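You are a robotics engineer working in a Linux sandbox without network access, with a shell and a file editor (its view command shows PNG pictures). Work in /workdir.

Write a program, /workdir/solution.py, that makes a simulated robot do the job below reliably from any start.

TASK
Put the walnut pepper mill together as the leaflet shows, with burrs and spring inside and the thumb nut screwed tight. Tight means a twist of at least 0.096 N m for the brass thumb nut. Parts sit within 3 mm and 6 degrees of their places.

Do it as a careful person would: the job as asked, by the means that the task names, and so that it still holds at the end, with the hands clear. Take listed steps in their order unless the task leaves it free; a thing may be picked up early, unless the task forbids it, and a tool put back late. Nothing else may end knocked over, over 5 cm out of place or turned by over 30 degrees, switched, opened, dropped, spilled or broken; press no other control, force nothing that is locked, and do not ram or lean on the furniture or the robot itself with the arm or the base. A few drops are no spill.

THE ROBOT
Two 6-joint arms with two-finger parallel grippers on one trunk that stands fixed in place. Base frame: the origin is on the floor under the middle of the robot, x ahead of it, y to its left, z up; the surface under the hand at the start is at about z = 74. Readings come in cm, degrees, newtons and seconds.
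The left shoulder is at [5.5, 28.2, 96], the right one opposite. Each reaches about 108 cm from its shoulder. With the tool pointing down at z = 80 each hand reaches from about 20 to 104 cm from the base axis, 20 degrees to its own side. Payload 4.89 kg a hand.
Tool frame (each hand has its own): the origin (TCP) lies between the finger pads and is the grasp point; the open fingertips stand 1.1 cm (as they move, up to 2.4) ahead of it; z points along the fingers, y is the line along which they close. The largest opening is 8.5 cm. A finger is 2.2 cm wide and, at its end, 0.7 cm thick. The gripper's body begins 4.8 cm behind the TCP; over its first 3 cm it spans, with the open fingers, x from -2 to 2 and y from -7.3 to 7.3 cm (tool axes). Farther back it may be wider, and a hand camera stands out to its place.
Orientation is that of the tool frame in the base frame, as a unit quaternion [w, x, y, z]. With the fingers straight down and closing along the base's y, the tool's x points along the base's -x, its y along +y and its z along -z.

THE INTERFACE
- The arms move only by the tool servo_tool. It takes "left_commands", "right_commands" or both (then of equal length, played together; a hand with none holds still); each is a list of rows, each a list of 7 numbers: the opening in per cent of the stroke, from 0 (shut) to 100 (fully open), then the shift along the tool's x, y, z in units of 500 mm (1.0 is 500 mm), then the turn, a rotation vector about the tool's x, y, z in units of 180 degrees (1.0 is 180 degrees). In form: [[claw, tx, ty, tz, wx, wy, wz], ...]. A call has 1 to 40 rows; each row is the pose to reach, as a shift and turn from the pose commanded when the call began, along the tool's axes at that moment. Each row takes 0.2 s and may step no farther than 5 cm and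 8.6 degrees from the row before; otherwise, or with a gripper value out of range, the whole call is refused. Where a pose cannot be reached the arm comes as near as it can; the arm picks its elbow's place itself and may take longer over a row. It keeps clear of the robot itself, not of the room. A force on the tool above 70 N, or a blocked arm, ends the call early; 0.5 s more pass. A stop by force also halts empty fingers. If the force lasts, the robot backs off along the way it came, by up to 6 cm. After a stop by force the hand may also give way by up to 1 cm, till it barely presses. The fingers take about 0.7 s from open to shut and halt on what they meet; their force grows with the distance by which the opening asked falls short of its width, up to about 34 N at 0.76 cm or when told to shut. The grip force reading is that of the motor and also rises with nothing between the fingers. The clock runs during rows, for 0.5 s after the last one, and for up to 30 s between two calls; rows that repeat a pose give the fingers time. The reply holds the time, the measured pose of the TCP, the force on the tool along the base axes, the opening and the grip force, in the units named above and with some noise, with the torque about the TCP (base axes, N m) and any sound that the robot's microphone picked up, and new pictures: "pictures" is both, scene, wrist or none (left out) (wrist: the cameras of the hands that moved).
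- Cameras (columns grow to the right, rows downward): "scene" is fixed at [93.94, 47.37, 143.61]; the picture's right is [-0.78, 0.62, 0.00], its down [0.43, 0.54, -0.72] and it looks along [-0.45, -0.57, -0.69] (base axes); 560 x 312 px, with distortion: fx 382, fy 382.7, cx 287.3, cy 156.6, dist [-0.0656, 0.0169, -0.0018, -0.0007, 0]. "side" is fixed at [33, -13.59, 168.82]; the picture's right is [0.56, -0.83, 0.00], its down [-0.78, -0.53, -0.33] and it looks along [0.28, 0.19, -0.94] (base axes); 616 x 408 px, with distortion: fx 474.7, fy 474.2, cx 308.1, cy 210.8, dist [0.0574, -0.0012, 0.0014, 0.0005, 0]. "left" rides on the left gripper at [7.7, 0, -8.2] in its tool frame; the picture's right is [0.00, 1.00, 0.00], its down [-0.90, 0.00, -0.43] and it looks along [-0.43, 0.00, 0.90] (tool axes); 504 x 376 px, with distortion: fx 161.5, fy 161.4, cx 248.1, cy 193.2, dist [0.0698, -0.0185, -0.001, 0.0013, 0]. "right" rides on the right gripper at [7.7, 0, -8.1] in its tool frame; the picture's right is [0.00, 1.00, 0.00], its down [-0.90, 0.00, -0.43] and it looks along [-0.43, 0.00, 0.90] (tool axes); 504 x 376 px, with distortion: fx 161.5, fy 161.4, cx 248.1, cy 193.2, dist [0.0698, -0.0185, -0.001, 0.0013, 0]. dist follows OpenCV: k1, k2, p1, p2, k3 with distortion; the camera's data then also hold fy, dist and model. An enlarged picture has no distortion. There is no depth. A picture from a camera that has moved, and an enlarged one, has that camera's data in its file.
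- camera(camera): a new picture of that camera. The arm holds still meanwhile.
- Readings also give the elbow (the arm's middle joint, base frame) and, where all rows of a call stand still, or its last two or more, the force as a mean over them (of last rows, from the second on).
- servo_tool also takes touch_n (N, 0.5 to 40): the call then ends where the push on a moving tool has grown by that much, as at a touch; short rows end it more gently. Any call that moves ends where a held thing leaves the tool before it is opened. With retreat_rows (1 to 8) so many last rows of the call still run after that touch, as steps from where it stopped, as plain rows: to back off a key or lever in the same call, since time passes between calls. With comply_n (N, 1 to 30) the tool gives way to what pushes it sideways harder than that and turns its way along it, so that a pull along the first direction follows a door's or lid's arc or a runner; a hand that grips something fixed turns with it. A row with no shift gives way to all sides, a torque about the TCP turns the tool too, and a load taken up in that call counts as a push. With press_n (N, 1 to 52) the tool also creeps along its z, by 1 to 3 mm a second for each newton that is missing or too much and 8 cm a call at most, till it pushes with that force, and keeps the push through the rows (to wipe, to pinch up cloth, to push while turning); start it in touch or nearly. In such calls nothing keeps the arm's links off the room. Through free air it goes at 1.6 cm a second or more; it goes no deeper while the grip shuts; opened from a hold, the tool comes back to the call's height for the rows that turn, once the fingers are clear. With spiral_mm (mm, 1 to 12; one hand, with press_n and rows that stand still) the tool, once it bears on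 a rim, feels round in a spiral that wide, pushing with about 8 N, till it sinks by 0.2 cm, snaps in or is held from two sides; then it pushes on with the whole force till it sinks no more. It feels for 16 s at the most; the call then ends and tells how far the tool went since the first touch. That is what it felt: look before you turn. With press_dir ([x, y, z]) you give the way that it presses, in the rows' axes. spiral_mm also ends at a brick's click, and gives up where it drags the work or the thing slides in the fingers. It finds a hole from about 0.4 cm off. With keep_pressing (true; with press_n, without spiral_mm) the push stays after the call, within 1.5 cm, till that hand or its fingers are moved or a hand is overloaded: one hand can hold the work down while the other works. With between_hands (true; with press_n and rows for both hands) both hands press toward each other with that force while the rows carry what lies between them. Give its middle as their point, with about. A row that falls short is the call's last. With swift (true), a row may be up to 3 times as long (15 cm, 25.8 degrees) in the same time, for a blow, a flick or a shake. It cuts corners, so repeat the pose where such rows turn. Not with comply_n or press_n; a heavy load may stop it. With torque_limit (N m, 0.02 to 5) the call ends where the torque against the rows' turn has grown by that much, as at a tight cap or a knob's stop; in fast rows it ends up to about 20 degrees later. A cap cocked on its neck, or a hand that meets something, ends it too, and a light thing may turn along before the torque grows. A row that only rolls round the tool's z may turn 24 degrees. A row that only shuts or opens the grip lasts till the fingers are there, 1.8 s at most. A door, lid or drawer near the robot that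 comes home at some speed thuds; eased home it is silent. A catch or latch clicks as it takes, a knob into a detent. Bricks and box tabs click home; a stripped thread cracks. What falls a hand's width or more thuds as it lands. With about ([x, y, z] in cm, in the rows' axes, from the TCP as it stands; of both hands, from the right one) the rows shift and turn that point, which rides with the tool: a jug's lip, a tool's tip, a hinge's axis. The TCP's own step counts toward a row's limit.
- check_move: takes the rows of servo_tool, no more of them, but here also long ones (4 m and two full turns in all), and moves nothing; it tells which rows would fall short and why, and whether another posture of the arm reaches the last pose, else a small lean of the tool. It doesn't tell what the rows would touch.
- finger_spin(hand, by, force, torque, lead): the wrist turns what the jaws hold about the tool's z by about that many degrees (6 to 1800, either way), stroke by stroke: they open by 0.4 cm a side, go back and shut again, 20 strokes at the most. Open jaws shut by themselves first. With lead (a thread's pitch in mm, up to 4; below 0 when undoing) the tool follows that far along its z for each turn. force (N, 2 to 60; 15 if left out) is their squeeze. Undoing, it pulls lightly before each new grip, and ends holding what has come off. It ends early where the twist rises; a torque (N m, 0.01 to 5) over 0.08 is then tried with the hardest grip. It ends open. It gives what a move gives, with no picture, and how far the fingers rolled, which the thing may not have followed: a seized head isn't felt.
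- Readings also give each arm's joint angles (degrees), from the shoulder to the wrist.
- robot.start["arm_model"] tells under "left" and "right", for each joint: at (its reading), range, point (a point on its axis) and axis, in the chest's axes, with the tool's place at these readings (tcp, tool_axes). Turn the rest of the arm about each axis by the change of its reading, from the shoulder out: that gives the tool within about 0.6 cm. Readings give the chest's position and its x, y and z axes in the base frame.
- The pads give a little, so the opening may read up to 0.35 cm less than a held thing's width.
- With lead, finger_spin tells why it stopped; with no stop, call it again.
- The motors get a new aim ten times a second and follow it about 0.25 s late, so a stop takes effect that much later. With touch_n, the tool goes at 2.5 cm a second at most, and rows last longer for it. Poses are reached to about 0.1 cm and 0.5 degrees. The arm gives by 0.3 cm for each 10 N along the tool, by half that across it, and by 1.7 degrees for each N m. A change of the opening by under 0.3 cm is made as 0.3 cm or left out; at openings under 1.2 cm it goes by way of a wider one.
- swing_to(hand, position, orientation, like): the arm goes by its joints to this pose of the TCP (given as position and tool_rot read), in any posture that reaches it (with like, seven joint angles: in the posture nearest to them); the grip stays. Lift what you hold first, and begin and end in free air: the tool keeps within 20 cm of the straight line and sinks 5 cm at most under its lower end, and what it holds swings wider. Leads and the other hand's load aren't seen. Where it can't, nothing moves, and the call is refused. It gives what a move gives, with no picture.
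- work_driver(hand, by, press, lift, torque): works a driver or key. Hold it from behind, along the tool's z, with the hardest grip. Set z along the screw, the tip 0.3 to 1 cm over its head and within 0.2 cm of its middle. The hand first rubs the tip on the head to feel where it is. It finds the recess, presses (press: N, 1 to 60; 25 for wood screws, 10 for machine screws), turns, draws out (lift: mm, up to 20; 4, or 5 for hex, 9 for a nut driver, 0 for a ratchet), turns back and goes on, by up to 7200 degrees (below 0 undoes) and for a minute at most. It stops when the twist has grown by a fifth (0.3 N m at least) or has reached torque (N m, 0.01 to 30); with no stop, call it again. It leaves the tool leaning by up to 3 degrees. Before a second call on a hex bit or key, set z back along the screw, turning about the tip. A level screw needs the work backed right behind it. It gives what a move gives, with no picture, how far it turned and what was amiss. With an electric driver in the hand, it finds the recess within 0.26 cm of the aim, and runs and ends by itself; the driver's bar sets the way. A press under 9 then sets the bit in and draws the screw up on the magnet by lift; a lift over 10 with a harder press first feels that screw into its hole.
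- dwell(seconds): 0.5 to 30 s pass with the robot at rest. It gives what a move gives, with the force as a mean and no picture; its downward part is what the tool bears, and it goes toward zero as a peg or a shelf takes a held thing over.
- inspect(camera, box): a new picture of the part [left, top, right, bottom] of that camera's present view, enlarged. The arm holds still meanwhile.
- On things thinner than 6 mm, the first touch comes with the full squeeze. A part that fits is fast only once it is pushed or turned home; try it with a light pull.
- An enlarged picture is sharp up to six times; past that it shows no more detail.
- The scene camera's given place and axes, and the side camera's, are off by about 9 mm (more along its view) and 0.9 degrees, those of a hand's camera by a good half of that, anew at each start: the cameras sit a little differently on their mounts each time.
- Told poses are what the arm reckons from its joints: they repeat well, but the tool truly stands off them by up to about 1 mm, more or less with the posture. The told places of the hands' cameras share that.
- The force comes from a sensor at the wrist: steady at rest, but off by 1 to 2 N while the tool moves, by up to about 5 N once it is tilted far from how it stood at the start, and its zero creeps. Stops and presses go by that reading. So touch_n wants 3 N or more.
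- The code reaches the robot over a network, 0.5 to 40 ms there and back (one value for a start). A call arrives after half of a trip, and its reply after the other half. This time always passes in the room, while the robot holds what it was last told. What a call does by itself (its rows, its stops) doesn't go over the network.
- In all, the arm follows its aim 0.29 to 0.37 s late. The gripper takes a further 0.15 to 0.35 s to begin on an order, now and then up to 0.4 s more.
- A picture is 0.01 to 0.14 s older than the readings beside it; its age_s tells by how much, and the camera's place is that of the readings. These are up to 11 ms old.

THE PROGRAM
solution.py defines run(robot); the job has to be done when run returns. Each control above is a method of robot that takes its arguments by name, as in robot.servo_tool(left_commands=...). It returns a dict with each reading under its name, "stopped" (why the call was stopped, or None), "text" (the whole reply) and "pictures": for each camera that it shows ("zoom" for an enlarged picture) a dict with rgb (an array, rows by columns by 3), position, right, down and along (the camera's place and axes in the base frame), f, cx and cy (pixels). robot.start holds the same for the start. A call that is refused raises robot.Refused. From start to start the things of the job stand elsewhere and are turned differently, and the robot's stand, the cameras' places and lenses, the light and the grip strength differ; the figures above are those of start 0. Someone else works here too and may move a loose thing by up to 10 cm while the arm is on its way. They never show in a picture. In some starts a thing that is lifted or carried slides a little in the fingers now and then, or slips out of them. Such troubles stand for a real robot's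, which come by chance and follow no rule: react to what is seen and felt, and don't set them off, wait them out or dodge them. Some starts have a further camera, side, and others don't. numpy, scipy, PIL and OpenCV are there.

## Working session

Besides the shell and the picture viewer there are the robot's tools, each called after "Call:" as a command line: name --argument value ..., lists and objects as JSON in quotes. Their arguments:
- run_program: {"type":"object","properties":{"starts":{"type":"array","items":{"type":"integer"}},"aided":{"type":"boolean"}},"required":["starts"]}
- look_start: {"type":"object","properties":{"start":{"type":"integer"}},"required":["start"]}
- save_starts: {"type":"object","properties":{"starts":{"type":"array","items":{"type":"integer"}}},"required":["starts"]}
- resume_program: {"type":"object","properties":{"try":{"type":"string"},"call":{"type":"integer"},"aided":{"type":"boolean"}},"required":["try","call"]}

Start 0 reads:
time: 0.0
left_position: [66.91, 26.46, 105.52]
left_tool_rot: [0.0, 0.0, 1.0, 0.0]
left_ft_force: [0.0, 0.0, 0.0]
left_wrist_torque: [0.0, 0.0, 0.0]
left_grip_width: 8.51
left_grasp_force: 0.1
left_joint angles: [2.0, 17.5, 0.0, 82.5, 100.0, 90.0, 2.0]
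left_elbow: [18.79, 40.89, 136.5]
right_position: [68.16, -24.23, 100.86]
right_tool_rot: [0.0, 0.0, 1.0, -0.001]
right_ft_force: [0.0, 0.0, 0.0]
right_wrist_torque: [0.0, 0.0, 0.0]
right_grip_width: 8.51
right_grasp_force: 0.0
right_joint angles: [4.0, 21.4, 0.0, 84.2, 105.6, 90.1, 4.0]
right_elbow: [21.4, -40.22, 135.6]
chest position: [0.0, 0.01, 96.01]
chest axes: [[1.0, 0.0, 0.0], [0.0, 1.0, 0.0], [0.0, 0.0, 1.0]]
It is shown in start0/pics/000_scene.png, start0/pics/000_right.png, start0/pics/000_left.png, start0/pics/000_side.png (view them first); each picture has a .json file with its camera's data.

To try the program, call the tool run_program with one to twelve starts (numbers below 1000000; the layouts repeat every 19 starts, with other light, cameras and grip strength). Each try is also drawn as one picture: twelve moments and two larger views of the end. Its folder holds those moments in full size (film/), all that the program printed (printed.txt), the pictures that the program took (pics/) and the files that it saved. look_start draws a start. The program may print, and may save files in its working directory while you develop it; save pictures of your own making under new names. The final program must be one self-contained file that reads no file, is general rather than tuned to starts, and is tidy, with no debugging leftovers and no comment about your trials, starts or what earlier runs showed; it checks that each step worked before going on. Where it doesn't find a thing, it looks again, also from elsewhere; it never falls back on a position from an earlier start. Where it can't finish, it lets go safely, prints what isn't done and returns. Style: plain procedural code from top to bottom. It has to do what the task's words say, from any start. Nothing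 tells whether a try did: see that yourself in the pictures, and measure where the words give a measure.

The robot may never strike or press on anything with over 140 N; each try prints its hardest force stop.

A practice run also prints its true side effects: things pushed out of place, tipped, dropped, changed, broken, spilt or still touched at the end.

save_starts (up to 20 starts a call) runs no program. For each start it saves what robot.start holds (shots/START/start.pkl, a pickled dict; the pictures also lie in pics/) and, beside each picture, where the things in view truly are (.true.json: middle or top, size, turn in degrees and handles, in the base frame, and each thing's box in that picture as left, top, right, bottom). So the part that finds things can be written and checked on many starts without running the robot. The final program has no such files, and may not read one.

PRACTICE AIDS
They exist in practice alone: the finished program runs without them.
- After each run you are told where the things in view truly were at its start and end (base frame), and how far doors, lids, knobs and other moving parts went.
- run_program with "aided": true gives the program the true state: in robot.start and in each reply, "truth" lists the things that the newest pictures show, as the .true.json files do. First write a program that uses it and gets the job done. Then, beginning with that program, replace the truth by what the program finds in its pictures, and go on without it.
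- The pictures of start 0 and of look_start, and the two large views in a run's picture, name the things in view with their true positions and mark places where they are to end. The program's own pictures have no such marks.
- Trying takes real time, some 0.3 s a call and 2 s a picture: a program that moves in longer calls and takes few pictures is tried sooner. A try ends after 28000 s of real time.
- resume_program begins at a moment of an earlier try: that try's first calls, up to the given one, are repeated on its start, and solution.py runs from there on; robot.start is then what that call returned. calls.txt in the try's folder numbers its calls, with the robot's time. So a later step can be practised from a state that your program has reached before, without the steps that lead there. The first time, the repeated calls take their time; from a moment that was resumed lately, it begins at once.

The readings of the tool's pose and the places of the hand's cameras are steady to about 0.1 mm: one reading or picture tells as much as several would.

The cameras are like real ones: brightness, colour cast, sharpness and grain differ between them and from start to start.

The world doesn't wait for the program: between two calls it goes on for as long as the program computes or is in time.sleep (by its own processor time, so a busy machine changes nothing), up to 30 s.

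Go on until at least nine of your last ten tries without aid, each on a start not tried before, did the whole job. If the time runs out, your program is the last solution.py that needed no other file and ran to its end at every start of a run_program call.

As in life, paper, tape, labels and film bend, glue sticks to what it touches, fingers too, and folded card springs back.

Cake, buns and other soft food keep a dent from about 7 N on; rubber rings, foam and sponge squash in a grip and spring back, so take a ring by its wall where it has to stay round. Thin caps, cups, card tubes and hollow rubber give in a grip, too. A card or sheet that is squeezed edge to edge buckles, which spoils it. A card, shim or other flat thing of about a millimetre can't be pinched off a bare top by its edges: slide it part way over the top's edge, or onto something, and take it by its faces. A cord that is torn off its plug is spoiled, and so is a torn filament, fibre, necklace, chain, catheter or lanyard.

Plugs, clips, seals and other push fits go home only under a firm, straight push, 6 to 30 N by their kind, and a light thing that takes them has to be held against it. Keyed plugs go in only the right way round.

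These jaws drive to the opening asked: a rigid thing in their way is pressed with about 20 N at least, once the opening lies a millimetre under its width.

```bash
cd /workdir; ls -laR . | head -60; cat start0/pics/*.json; nproc; free -g; python3 -c "import cv2, numpy, scipy; print(cv2.__version__, numpy.__version__, scipy.__version__)"
```

```text
.:
total 16
drwxr-xr-x  4 agent agent 4096 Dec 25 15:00 .
drwxr-xr-x 22 root  root  4096 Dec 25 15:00 ..
drwxr-xr-x  2 agent agent 4096 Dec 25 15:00 pics
drwxr-xr-x  3 agent agent 4096 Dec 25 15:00 start0

./pics:
total 8
drwxr-xr-x 2 agent agent 4096 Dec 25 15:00 .
drwxr-xr-x 4 agent agent 4096 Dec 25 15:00 ..

./start0:
total 12
drwxr-xr-x 3 agent agent 4096 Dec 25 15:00 .
drwxr-xr-x 4 agent agent 4096 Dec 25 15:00 ..
drwxr-xr-x 2 agent agent 4096 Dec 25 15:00 pics

./start0/pics:
total 1216
drwxr-xr-x 2 agent agent   4096 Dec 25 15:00 .
drwxr-xr-x 3 agent agent   4096 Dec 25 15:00 ..
-rw-r--r-- 1 agent agent    272 Jan  1  1970 000_left.json
-rw-r--r-- 1 agent agent 290003 Jan  1  1970 000_left.png
-rw-r--r-- 1 agent agent    274 Jan  1  1970 000_right.json
-rw-r--r-- 1 agent agent 254517 Jan  1  1970 000_right.png
-rw-r--r-- 1 agent agent    276 Jan  1  1970 000_scene.json
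-rw-r--r-- 1 agent agent 297688 Jan  1  1970 000_scene.png
-rw-r--r-- 1 agent agent    273 Jan  1  1970 000_side.json
-rw-r--r-- 1 agent agent 370464 Jan  1  1970 000_side.png
{"position": [59.24, 26.51, 113.64], "right": [0.0003, 1.0, -0.0014], "down": [0.9029, 0.0003, 0.4298], "along": [0.4298, -0.0014, -0.9029], "f": 161.5, "cx": 248.1, "cy": 193.2, "fy": 161.4, "dist": [0.0698, -0.0185, -0.001, 0.0013, 0], "model": "radial", "age_s": 0.025}{"position": [60.45, -24.19, 108.96], "right": [0.0012, 1.0, -0.0017], "down": [0.9028, -0.0004, 0.4301], "along": [0.4301, -0.0021, -0.9028], "f": 161.5, "cx": 248.1, "cy": 193.2, "fy": 161.4, "dist": [0.0698, -0.0185, -0.001, 0.0013, 0], "model": "radial", "age_s": 0.018}{"position": [93.94, 47.37, 143.61], "right": [-0.7833, 0.6216, 0.0], "down": [0.4284, 0.5398, -0.7246], "along": [-0.4505, -0.5676, -0.6891], "f": 382.0, "cx": 287.3, "cy": 156.6, "fy": 382.7, "dist": [-0.0656, 0.0169, -0.0018, -0.0007, 0], "model": "radial", "age_s": 0.021}{"position": [33.0, -13.59, 168.82], "right": [0.5571, -0.8304, 0.0], "down": [-0.7826, -0.525, -0.3344], "along": [0.2777, 0.1863, -0.9424], "f": 474.7, "cx": 308.1, "cy": 210.8, "fy": 474.2, "dist": [0.0574, -0.0012, 0.0014, 0.0005, 0], "model": "radial", "age_s": 0.024}2
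               total        used        free      shared  buff/cache   available
Mem:               3           0           3           0           0           3
Swap:              0           0           0
4.12.0 2.3.5 1.16.1
```

View /workdir/start0/pics/000_scene.png

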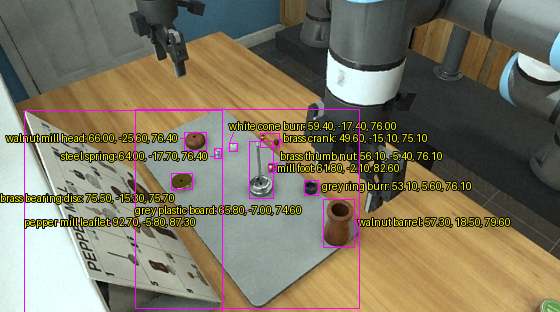

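View /workdir/start0/pics/000_right.png

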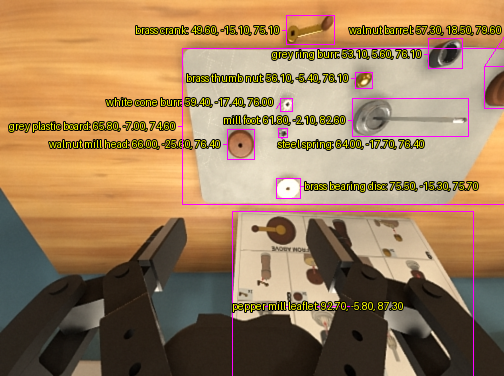

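View /workdir/start0/pics/000_left.png

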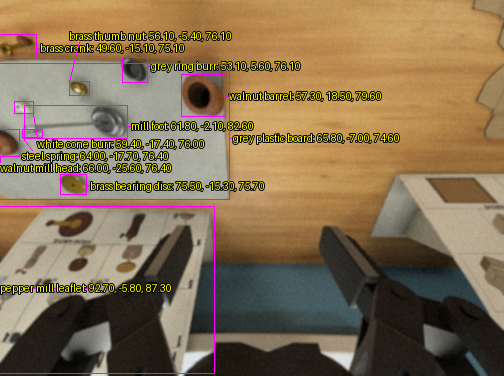

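View /workdir/start0/pics/000_side.png

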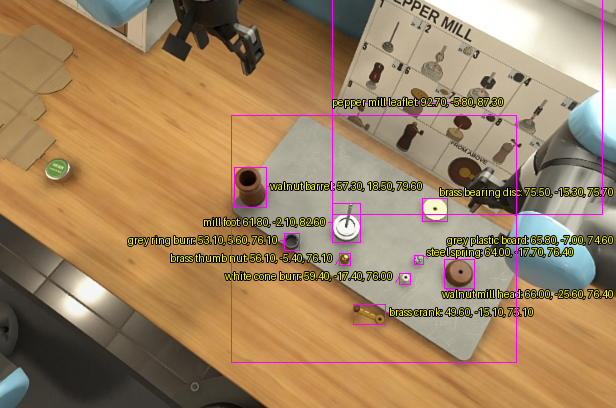

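Call:
save_starts --starts '[0,1,2,3,4,5,6,7,8,9,10,11,12,13,14,15,16,17,18]'

```text
shots/0: start.pkl, pics/000_scene.true.json, pics/000_right.true.json, pics/000_left.true.json, pics/000_side.true.json
shots/1: start.pkl, pics/000_scene.true.json, pics/000_right.true.json, pics/000_left.true.json, pics/000_side.true.json
shots/2: start.pkl, pics/000_scene.true.json, pics/000_right.true.json, pics/000_left.true.json, pics/000_side.true.json
shots/3: start.pkl, pics/000_scene.true.json, pics/000_right.true.json, pics/000_left.true.json, pics/000_side.true.json
shots/4: start.pkl, pics/000_scene.true.json, pics/000_right.true.json, pics/000_left.true.json, pics/000_side.true.json
shots/5: start.pkl, pics/000_scene.true.json, pics/000_right.true.json, pics/000_left.true.json, pics/000_side.true.json
shots/6: start.pkl, pics/000_scene.true.json, pics/000_right.true.json, pics/000_left.true.json, pics/000_side.true.json
shots/7: start.pkl, pics/000_scene.true.json, pics/000_right.true.json, pics/000_left.true.json, pics/000_side.true.json
shots/8: start.pkl, pics/000_scene.true.json, pics/000_right.true.json, pics/000_left.true.json, pics/000_side.true.json
shots/9: start.pkl, pics/000_scene.true.json, pics/000_right.true.json, pics/000_left.true.json, pics/000_side.true.json
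shots/10: start.pkl, pics/000_scene.true.json, pics/000_right.true.json, pics/000_left.true.json, pics/000_side.true.json
shots/11: start.pkl, pics/000_scene.true.json, pics/000_right.true.json, pics/000_left.true.json, pics/000_side.true.json
shots/12: start.pkl, pics/000_scene.true.json, pics/000_right.true.json, pics/000_left.true.json, pics/000_side.true.json
shots/13: start.pkl, pics/000_scene.true.json, pics/000_right.true.json, pics/000_left.true.json, pics/000_side.true.json
shots/14: start.pkl, pics/000_scene.true.json, pics/000_right.true.json, pics/000_left.true.json, pics/000_side.true.json
shots/15: start.pkl, pics/000_scene.true.json, pics/000_right.true.json, pics/000_left.true.json, pics/000_side.true.json
shots/16: start.pkl, pics/000_scene.true.json, pics/000_right.true.json, pics/000_left.true.json, pics/000_side.true.json
shots/17: start.pkl, pics/000_scene.true.json, pics/000_right.true.json, pics/000_left.true.json, pics/000_side.true.json
shots/18: start.pkl, pics/000_scene.true.json, pics/000_right.true.json, pics/000_left.true.json, pics/000_side.true.json
```

```bash
cd /workdir; cat > solution.py <<'EOF'
import numpy as np
from PIL import Image
def run(robot):
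    s = robot.start
    print(s.keys())
    print(s['text'])
    print(s['arm_model'])
    print(s.get('truth'))
    for i,b in enumerate([[335,0,605,215],[345,0,475,100],[435,20,565,130],[500,60,616,160],[335,60,465,160],[410,100,540,200]]):
        r = robot.inspect(camera='side', box=b)
        print(r['text'])
        print({k:(v if k!='rgb' else v.shape) for k,v in r['pictures']['zoom'].items()})
EOF
```

```text
(no output)
```

Call:
run_program --starts '[0]' --aided true

```text
start 0: the program ran to its end; ended at 0 s after 6 calls; force stops 0; side effects: none; picture: runs/002_start0/film.png
truly, at the start (base frame, cm): mill foot middle [61.8, -2.1, 82.6], turned 85.0 degrees; white cone burr middle [59.4, -17.4, 76.0], turned -50.0 degrees; grey ring burr middle [53.1, 5.6, 76.1], turned 170.0 degrees; steel spring middle [64.0, -17.7, 76.4], turned -45.0 degrees; walnut barrel middle [57.3, 18.5, 79.6], turned 161.0 degrees; brass bearing disc middle [75.5, -15.3, 75.7], turned -63.0 degrees; walnut mill head middle [66.0, -25.6, 76.4], turned -66.0 degrees; brass crank middle [49.6, -15.1, 75.1], turned 100.0 degrees; brass thumb nut middle [56.1, -5.4, 76.1], turned -23.0 degrees; grey plastic board middle [65.8, -7.0, 74.6], turned -90.0 degrees; pepper mill leaflet middle [92.7, -5.8, 87.3], turned -92.0 degrees
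truly, at the end (base frame, cm): mill foot middle [61.8, -2.1, 82.6], turned 85.0 degrees; white cone burr middle [59.4, -17.4, 76.0], turned -50.0 degrees; grey ring burr middle [53.1, 5.6, 76.1], turned 170.0 degrees; steel spring middle [64.0, -17.7, 76.4], turned -45.0 degrees; walnut barrel middle [57.3, 18.5, 79.6], turned 161.0 degrees; brass bearing disc middle [75.5, -15.3, 75.7], turned -63.0 degrees; walnut mill head middle [66.0, -25.6, 76.4], turned -66.0 degrees; brass crank middle [49.6, -15.1, 75.1], turned 100.0 degrees; brass thumb nut middle [56.1, -5.4, 76.1], turned -23.0 degrees; grey plastic board middle [65.8, -7.0, 74.6], turned -90.0 degrees; pepper mill leaflet middle [92.7, -5.8, 87.3], turned -92.0 degrees
 mill head', 'centre': [66.0, -25.6, 76.4], 'size': [5.2, 5.2, 2.5], 'yaw': -66.0, 'tilt': 0, 'foot_top_z': [75.2, 77.7]}, {'name': 'brass crank', 'centre': [49.6, -15.1, 75.1], 'size': [6.5, 1.7, 2.2], 'yaw': 100.0, 'tilt': 0, 'foot_top_z': [74.0, 76.2]}, {'name': 'brass thumb nut', 'centre': [56.1, -5.4, 76.1], 'size': [2.0, 2.0, 1.9], 'yaw': -23.0, 'tilt': 0, 'foot_top_z': [75.2, 77.1]}, {'name': 'grey plastic board', 'centre': [65.8, -7.0, 74.6], 'size': [56.0, 28.0, 1.2], 'yaw': -90.0, 'tilt': 0, 'foot_top_z': [74.0, 75.2]}, {'name': 'pepper mill leaflet', 'centre': [92.7, -5.8, 87.3], 'size': [42.0, 19.3, 26.5], 'yaw': -92.0, 'tilt': 0, 'foot_top_z': [74.0, 100.5]}]
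1.93 times; it has an f, cx and cy of its own
{'position': array([ 33.  , -13.59, 168.82]), 'right': array([ 0.5571, -0.8304,  0.    ]), 'down': array([-0.7826, -0.525 , -0.3344]), 'along': array([ 0.2777,  0.1863, -0.9424]), 'f': 914.3, 'cx': 9.8, 'cy': 402.5, 'age_s': 0.044, 'rgb': (411, 616, 3)}
4.15 times; it has an f, cx and cy of its own
{'position': array([ 33.  , -13.59, 168.82]), 'right': array([ 0.5571, -0.8304,  0.    ]), 'down': array([-0.7826, -0.525 , -0.3344]), 'along': array([ 0.2777,  0.1863, -0.9424]), 'f': 1967.7, 'cx': -110.2, 'cy': 866.4, 'age_s': 0.021, 'rgb': (411, 616, 3)}
3.76 times; it has an f, cx and cy of its own
{'position': array([ 33.  , -13.59, 168.82]), 'right': array([ 0.5571, -0.8304,  0.    ]), 'down': array([-0.7826, -0.525 , -0.3344]), 'along': array([ 0.2777,  0.1863, -0.9424]), 'f': 1784.6, 'cx': -401.9, 'cy': 710.0, 'age_s': 0.031, 'rgb': (411, 616, 3)}
4.15 times; it has an f, cx and cy of its own
{'position': array([ 33.  , -13.59, 168.82]), 'right': array([ 0.5571, -0.8304,  0.    ]), 'down': array([-0.7826, -0.525 , -0.3344]), 'along': array([ 0.2777,  0.1863, -0.9424]), 'f': 1967.7, 'cx': -688.4, 'cy': 617.4, 'age_s': 0.051, 'rgb': (411, 616, 3)}
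4.12 times; it has an f, cx and cy of its own
{'position': array([ 33.  , -13.59, 168.82]), 'right': array([ 0.5571, -0.8304,  0.    ]), 'down': array([-0.7826, -0.525 , -0.3344]), 'along': array([ 0.2777,  0.1863, -0.9424]), 'f': 1954.8, 'cx': -67.9, 'cy': 618.8, 'age_s': 0.028, 'rgb': (411, 616, 3)}
4.12 times; it has an f, cx and cy of its own
{'position': array([ 33.  , -13.59, 168.82]), 'right': array([ 0.5571, -0.8304,  0.    ]), 'down': array([-0.7826, -0.525 , -0.3344]), 'along': array([ 0.2777,  0.1863, -0.9424]), 'f': 1958.0, 'cx': -372.8, 'cy': 455.2, 'age_s': 0.038, 'rgb': (411, 616, 3)}
```

```bash
cd /workdir; ls -R runs/002_start0; cat runs/002_start0/printed.txt | head -60; cat shots/0/pics/000_side.true.json
```

```text
runs/002_start0:
calls.txt
film
film.png
pics
printed.txt
solution.py

runs/002_start0/film:
00_0s.png
01_0s.png
02_0s.png
03_0s.png
04_0s.png
05_0s.png
06_0s.png
07_0s.png
08_0s.png
09_0s.png
10_0s.png
11_0s.png

runs/002_start0/pics:
000_left.json
000_left.png
000_right.json
000_right.png
000_scene.json
000_scene.png
000_side.json
000_side.png
001_zoom.json
001_zoom.png
002_zoom.json
002_zoom.png
003_zoom.json
003_zoom.png
004_zoom.json
004_zoom.png
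005_zoom.json
005_zoom.png
006_zoom.json
006_zoom.png
dict_keys(['stopped', 'text', 'time', 'left_position', 'left_tool_rot', 'left_ft_force', 'left_wrist_torque', 'left_grip_width', 'left_grasp_force', 'left_joint angles', 'left_elbow', 'right_position', 'right_tool_rot', 'right_ft_force', 'right_wrist_torque', 'right_grip_width', 'right_grasp_force', 'right_joint angles', 'right_elbow', 'chest position', 'chest axes', 'truth', 'pictures', 'arm_model'])
time: 0.0
left_position: [66.91, 26.46, 105.52]
left_tool_rot: [0.0, 0.0, 1.0, 0.0]
left_ft_force: [0.0, 0.0, 0.0]
left_wrist_torque: [0.0, 0.0, 0.0]
left_grip_width: 8.51
left_grasp_force: 0.1
left_joint angles: [2.0, 17.5, 0.0, 82.5, 100.0, 90.0, 2.0]
left_elbow: [18.79, 40.89, 136.5]
right_position: [68.16, -24.23, 100.86]
right_tool_rot: [0.0, 0.0, 1.0, -0.001]
right_ft_force: [0.0, 0.0, 0.0]
right_wrist_torque: [0.0, 0.0, 0.0]
right_grip_width: 8.51
right_grasp_force: 0.0
right_joint angles: [4.0, 21.4, 0.0, 84.2, 105.6, 90.1, 4.0]
right_elbow: [21.4, -40.22, 135.6]
chest position: [0.0, 0.01, 96.01]
chest axes: [[1.0, 0.0, 0.0], [0.0, 1.0, 0.0], [0.0, 0.0, 1.0]]
{'left': {'at': [2.0, 17.53, 0.0, 82.46, 100.01, 89.98, 2.01], 'range': [[-170.0, 170.0], [-95.0, 112.0], [0.0, 0.0], [2.0, 164.0], [-66.0, 273.0], [-170.0, 170.0], [-175.0, 175.0]], 'point': [[6.0, 42.0, 0.0], [5.52, 28.21, 0.0], [5.52, 28.21, 0.0], [18.77, 40.85, 40.53], [57.35, 39.51, 33.72], [56.91, 26.82, 33.72], [66.91, 26.47, 23.73]], 'axis': [[0.0, 0.0, -1.0], [0.0348, 0.9994, 0.0], [0.0, 0.0, 0.0], [0.0348, 0.9994, 0.0], [-0.0348, -0.9994, 0.0], [0.9994, -0.0348, 0.0003], [-0.0003, 0.0004, 1.0]], 'slides': [False, False, False, False, False, False, False], 'tcp': [66.91, 26.46, 9.52], 'tool_axes': [[-1.0, -0.0003, -0.0003], [-0.0003, 1.0, -0.0004],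 [0.0003, -0.0004, -1.0]]}, 'right': {'at': [4.02, 21.37, 0.0, 84.18, 105.57, 90.05, 4.04], 'range': [[-170.0, 170.0], [-95.0, 112.0], [0.0, 0.0], [2.0, 164.0], [-66.0, 273.0], [-170.0, 170.0], [-175.0, 175.0]], 'point': [[6.0, -42.0, 0.0], [5.03, -28.23, 0.0], [5.03, -28.23, 0.0], [21.4, -40.22, 39.58], [59.07, -37.57, 29.07], [58.18, -24.9, 29.07], [68.16, -24.21, 19.07]], 'axis': [[0.0, 0.0, 1.0], [-0.0701, 0.9975, 0.0], [0.0, 0.0, 0.0], [-0.0701, 0.9975, 0.0], [0.0701, -0.9975, 0.0], [-0.9975, -0.0701, -0.0004], [0.0005, -0.0009, -1.0]], 'slides': [False, False, False, False, False, False, False], 'tcp': [68.17, -24.22, 4.87], 'tool_axes': [[-1.0, 0.0004, -0.0005], [0.0004, 1.0, -0.0009], [0.0005, -0.0009, -1.0]]}}
[{'name': 'mill foot', 'centre': [61.8, -2.1, 82.6], 'size': [5.6, 5.6, 14.8], 'yaw': 85.0, 'tilt': 0, 'foot_top_z': [75.2, 89.9]}, {'name': 'white cone burr', 'centre': [59.4, -17.4, 76.0], 'size': [1.9, 1.9, 1.6], 'yaw': -50.0, 'tilt': 0, 'foot_top_z': [75.2, 76.8]}, {'name': 'grey ring burr', 'centre': [53.1, 5.6, 76.1], 'size': [3.2, 3.2, 1.8], 'yaw': 170.0, 'tilt': 0, 'foot_top_z': [75.2, 77.0]}, {'name': 'steel spring', 'centre': [64.0, -17.7, 76.4], 'size': [1.3, 1.3, 2.4], 'yaw': -45.0, 'tilt': 0, 'foot_top_z': [75.2, 77.6]}, {'name': 'walnut barrel', 'centre': [57.3, 18.5, 79.6], 'size': [5.6, 5.6, 8.8], 'yaw': 161.0, 'tilt': 0, 'foot_top_z': [75.2, 84.0]}, {'name': 'brass bearing disc', 'centre': [75.5, -15.3, 75.7], 'size': [5.0, 5.0, 1.0], 'yaw': -63.0, 'tilt': 0, 'foot_top_z': [75.2, 76.1]}, {'name': 'walnut mill head', 'centre': [66.0, -25.6, 76.4], 'size': [5.2, 5.2, 2.5], 'yaw': -66.0, 'tilt': 0, 'foot_top_z': [75.2, 77.7]}, {'name': 'brass crank', 'centre': [49.6, -15.1, 75.1], 'size': [6.5, 1.7, 2.2], 'yaw': 100.0, 'tilt': 0, 'foot_top_z':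 [74.0, 76.2]}, {'name': 'brass thumb nut', 'centre': [56.1, -5.4, 76.1], 'size': [2.0, 2.0, 1.9], 'yaw': -23.0, 'tilt': 0, 'foot_top_z': [75.2, 77.1]}, {'name': 'grey plastic board', 'centre': [65.8, -7.0, 74.6], 'size': [56.0, 28.0, 1.2], 'yaw': -90.0, 'tilt': 0, 'foot_top_z': [74.0, 75.2]}, {'name': 'pepper mill leaflet', 'centre': [92.7, -5.8, 87.3], 'size': [42.0, 19.3, 26.5], 'yaw': -92.0, 'tilt': 0, 'foot_top_z': [74.0, 100.5]}]
1.93 times; it has an f, cx and cy of its own
{'position': array([ 33.  , -13.59, 168.82]), 'right': array([ 0.5571, -0.8304,  0.    ]), 'down': array([-0.7826, -0.525 , -0.3344]), 'along': array([ 0.2777,  0.1863, -0.9424]), 'f': 914.3, 'cx': 9.8, 'cy': 402.5, 'age_s': 0.044, 'rgb': (411, 616, 3)}
4.15 times; it has an f, cx and cy of its own
{'position': array([ 33.  , -13.59, 168.82]), 'right': array([ 0.5571, -0.8304,  0.    ]), 'down': array([-0.7826, -0.525 , -0.3344]), 'along': array([ 0.2777,  0.1863, -0.9424]), 'f': 1967.7, 'cx': -110.2, 'cy': 866.4, 'age_s': 0.021, 'rgb': (411, 616, 3)}
3.76 times; it has an f, cx and cy of its own
{'position': array([ 33.  , -13.59, 168.82]), 'right': array([ 0.5571, -0.8304,  0.    ]), 'down': array([-0.7826, -0.525 , -0.3344]), 'along': array([ 0.2777,  0.1863, -0.9424]), 'f': 1784.6, 'cx': -401.9, 'cy': 710.0, 'age_s': 0.031, 'rgb': (411, 616, 3)}
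4.15 times; it has an f, cx and cy of its own
{'position': array([ 33.  , -13.59, 168.82]), 'right': array([ 0.5571, -0.8304,  0.    ]), 'down': array([-0.7826, -0.525 , -0.3344]), 'along': array([ 0.2777,  0.1863, -0.9424]), 'f': 1967.7, 'cx': -688.4, 'cy': 617.4, 'age_s': 0.051, 'rgb': (411, 616, 3)}
4.12 times; it has an f, cx and cy of its own
{'position': array([ 33.  , -13.59, 168.82]), 'right': array([ 0.5571, -0.8304,  0.    ]), 'down': array([-0.7826, -0.525 , -0.3344]), 'along': array([ 0.2777,  0.1863, -0.9424]), 'f': 1954.8, 'cx': -67.9, 'cy': 618.8, 'age_s': 0.028, 'rgb': (411, 616, 3)}
4.12 times; it has an f, cx and cy of its own
{'position': array([ 33.  , -13.59, 168.82]), 'right': array([ 0.5571, -0.8304,  0.    ]), 'down': array([-0.7826, -0.525 , -0.3344]), 'along': array([ 0.2777,  0.1863, -0.9424]), 'f': 1958.0, 'cx': -372.8, 'cy': 455.2, 'age_s': 0.038, 'rgb': (411, 616, 3)}
{"time_s": 0.0, "things": [{"name": "mill foot", "centre": [61.8, -2.1, 82.6], "size": [5.6, 5.6, 14.8], "yaw": 85.0, "tilt": 0, "foot_top_z": [75.2, 89.9], "box": [332, 203, 360, 242]}, {"name": "white cone burr", "centre": [59.4, -17.4, 76.0], "size": [1.9, 1.9, 1.6], "yaw": -50.0, "tilt": 0, "foot_top_z": [75.2, 76.8], "box": [399, 273, 410, 284]}, {"name": "grey ring burr", "centre": [53.1, 5.6, 76.1], "size": [3.2, 3.2, 1.8], "yaw": 170.0, "tilt": 0, "foot_top_z": [75.2, 77.0], "box": [284, 233, 299, 250]}, {"name": "steel spring", "centre": [64.0, -17.7, 76.4], "size": [1.3, 1.3, 2.4], "yaw": -45.0, "tilt": 0, "foot_top_z": [75.2, 77.6], "box": [414, 255, 423, 264]}, {"name": "walnut barrel", "centre": [57.3, 18.5, 79.6], "size": [5.6, 5.6, 8.8], "yaw": 161.0, "tilt": 0, "foot_top_z": [75.2, 84.0], "box": [234, 167, 266, 207]}, {"name": "brass bearing disc", "centre": [75.5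, -15.3, 75.7], "size": [5.0, 5.0, 1.0], "yaw": -63.0, "tilt": 0, "foot_top_z": [75.2, 76.1], "box": [422, 198, 447, 221]}, {"name": "walnut mill head", "centre": [66.0, -25.6, 76.4], "size": [5.2, 5.2, 2.5], "yaw": -66.0, "tilt": 0, "foot_top_z": [75.2, 77.7], "box": [444, 259, 474, 288]}, {"name": "brass crank", "centre": [49.6, -15.1, 75.1], "size": [6.5, 1.7, 2.2], "yaw": 100.0, "tilt": 0, "foot_top_z": [74.0, 76.2], "box": [353, 304, 385, 324]}, {"name": "brass thumb nut", "centre": [56.1, -5.4, 76.1], "size": [2.0, 2.0, 1.9], "yaw": -23.0, "tilt": 0, "foot_top_z": [75.2, 77.1], "box": [339, 253, 350, 265]}, {"name": "grey plastic board", "centre": [65.8, -7.0, 74.6], "size": [56.0, 28.0, 1.2], "yaw": -90.0, "tilt": 0, "foot_top_z": [74.0, 75.2], "box": [231, 115, 516, 362]}, {"name": "pepper mill leaflet", "centre": [92.7, -5.8, 87.3], "size": [42.0, 19.3, 26.5], "yaw": -92.0, "tilt": 0, "foot_top_z": [74.0, 100.5], "box": [332, -5, 602, 214]}]}
```

View /workdir/runs/002_start0/pics/001_zoom.png

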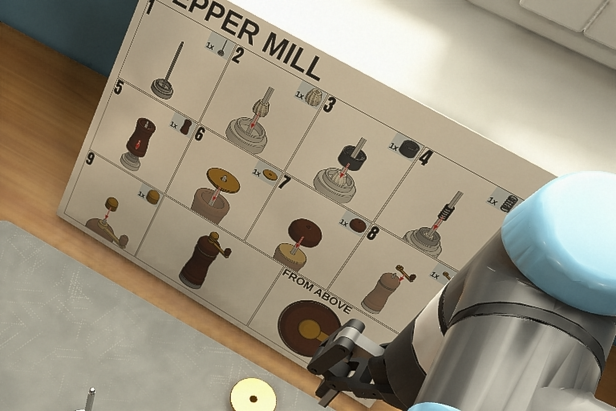

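```bash
cd /workdir; python3 -c "
from PIL import Image
ims=[Image.open(f'runs/002_start0/pics/00{i}_zoom.png') for i in range(2,7)]
W=Image.new('RGB',(616*2,411*3))
for i,m in enumerate(ims): W.paste(m,((i%2)*616,(i//2)*411))
W.save('pics/leaf.png')
"
```

```text
(no output)
```

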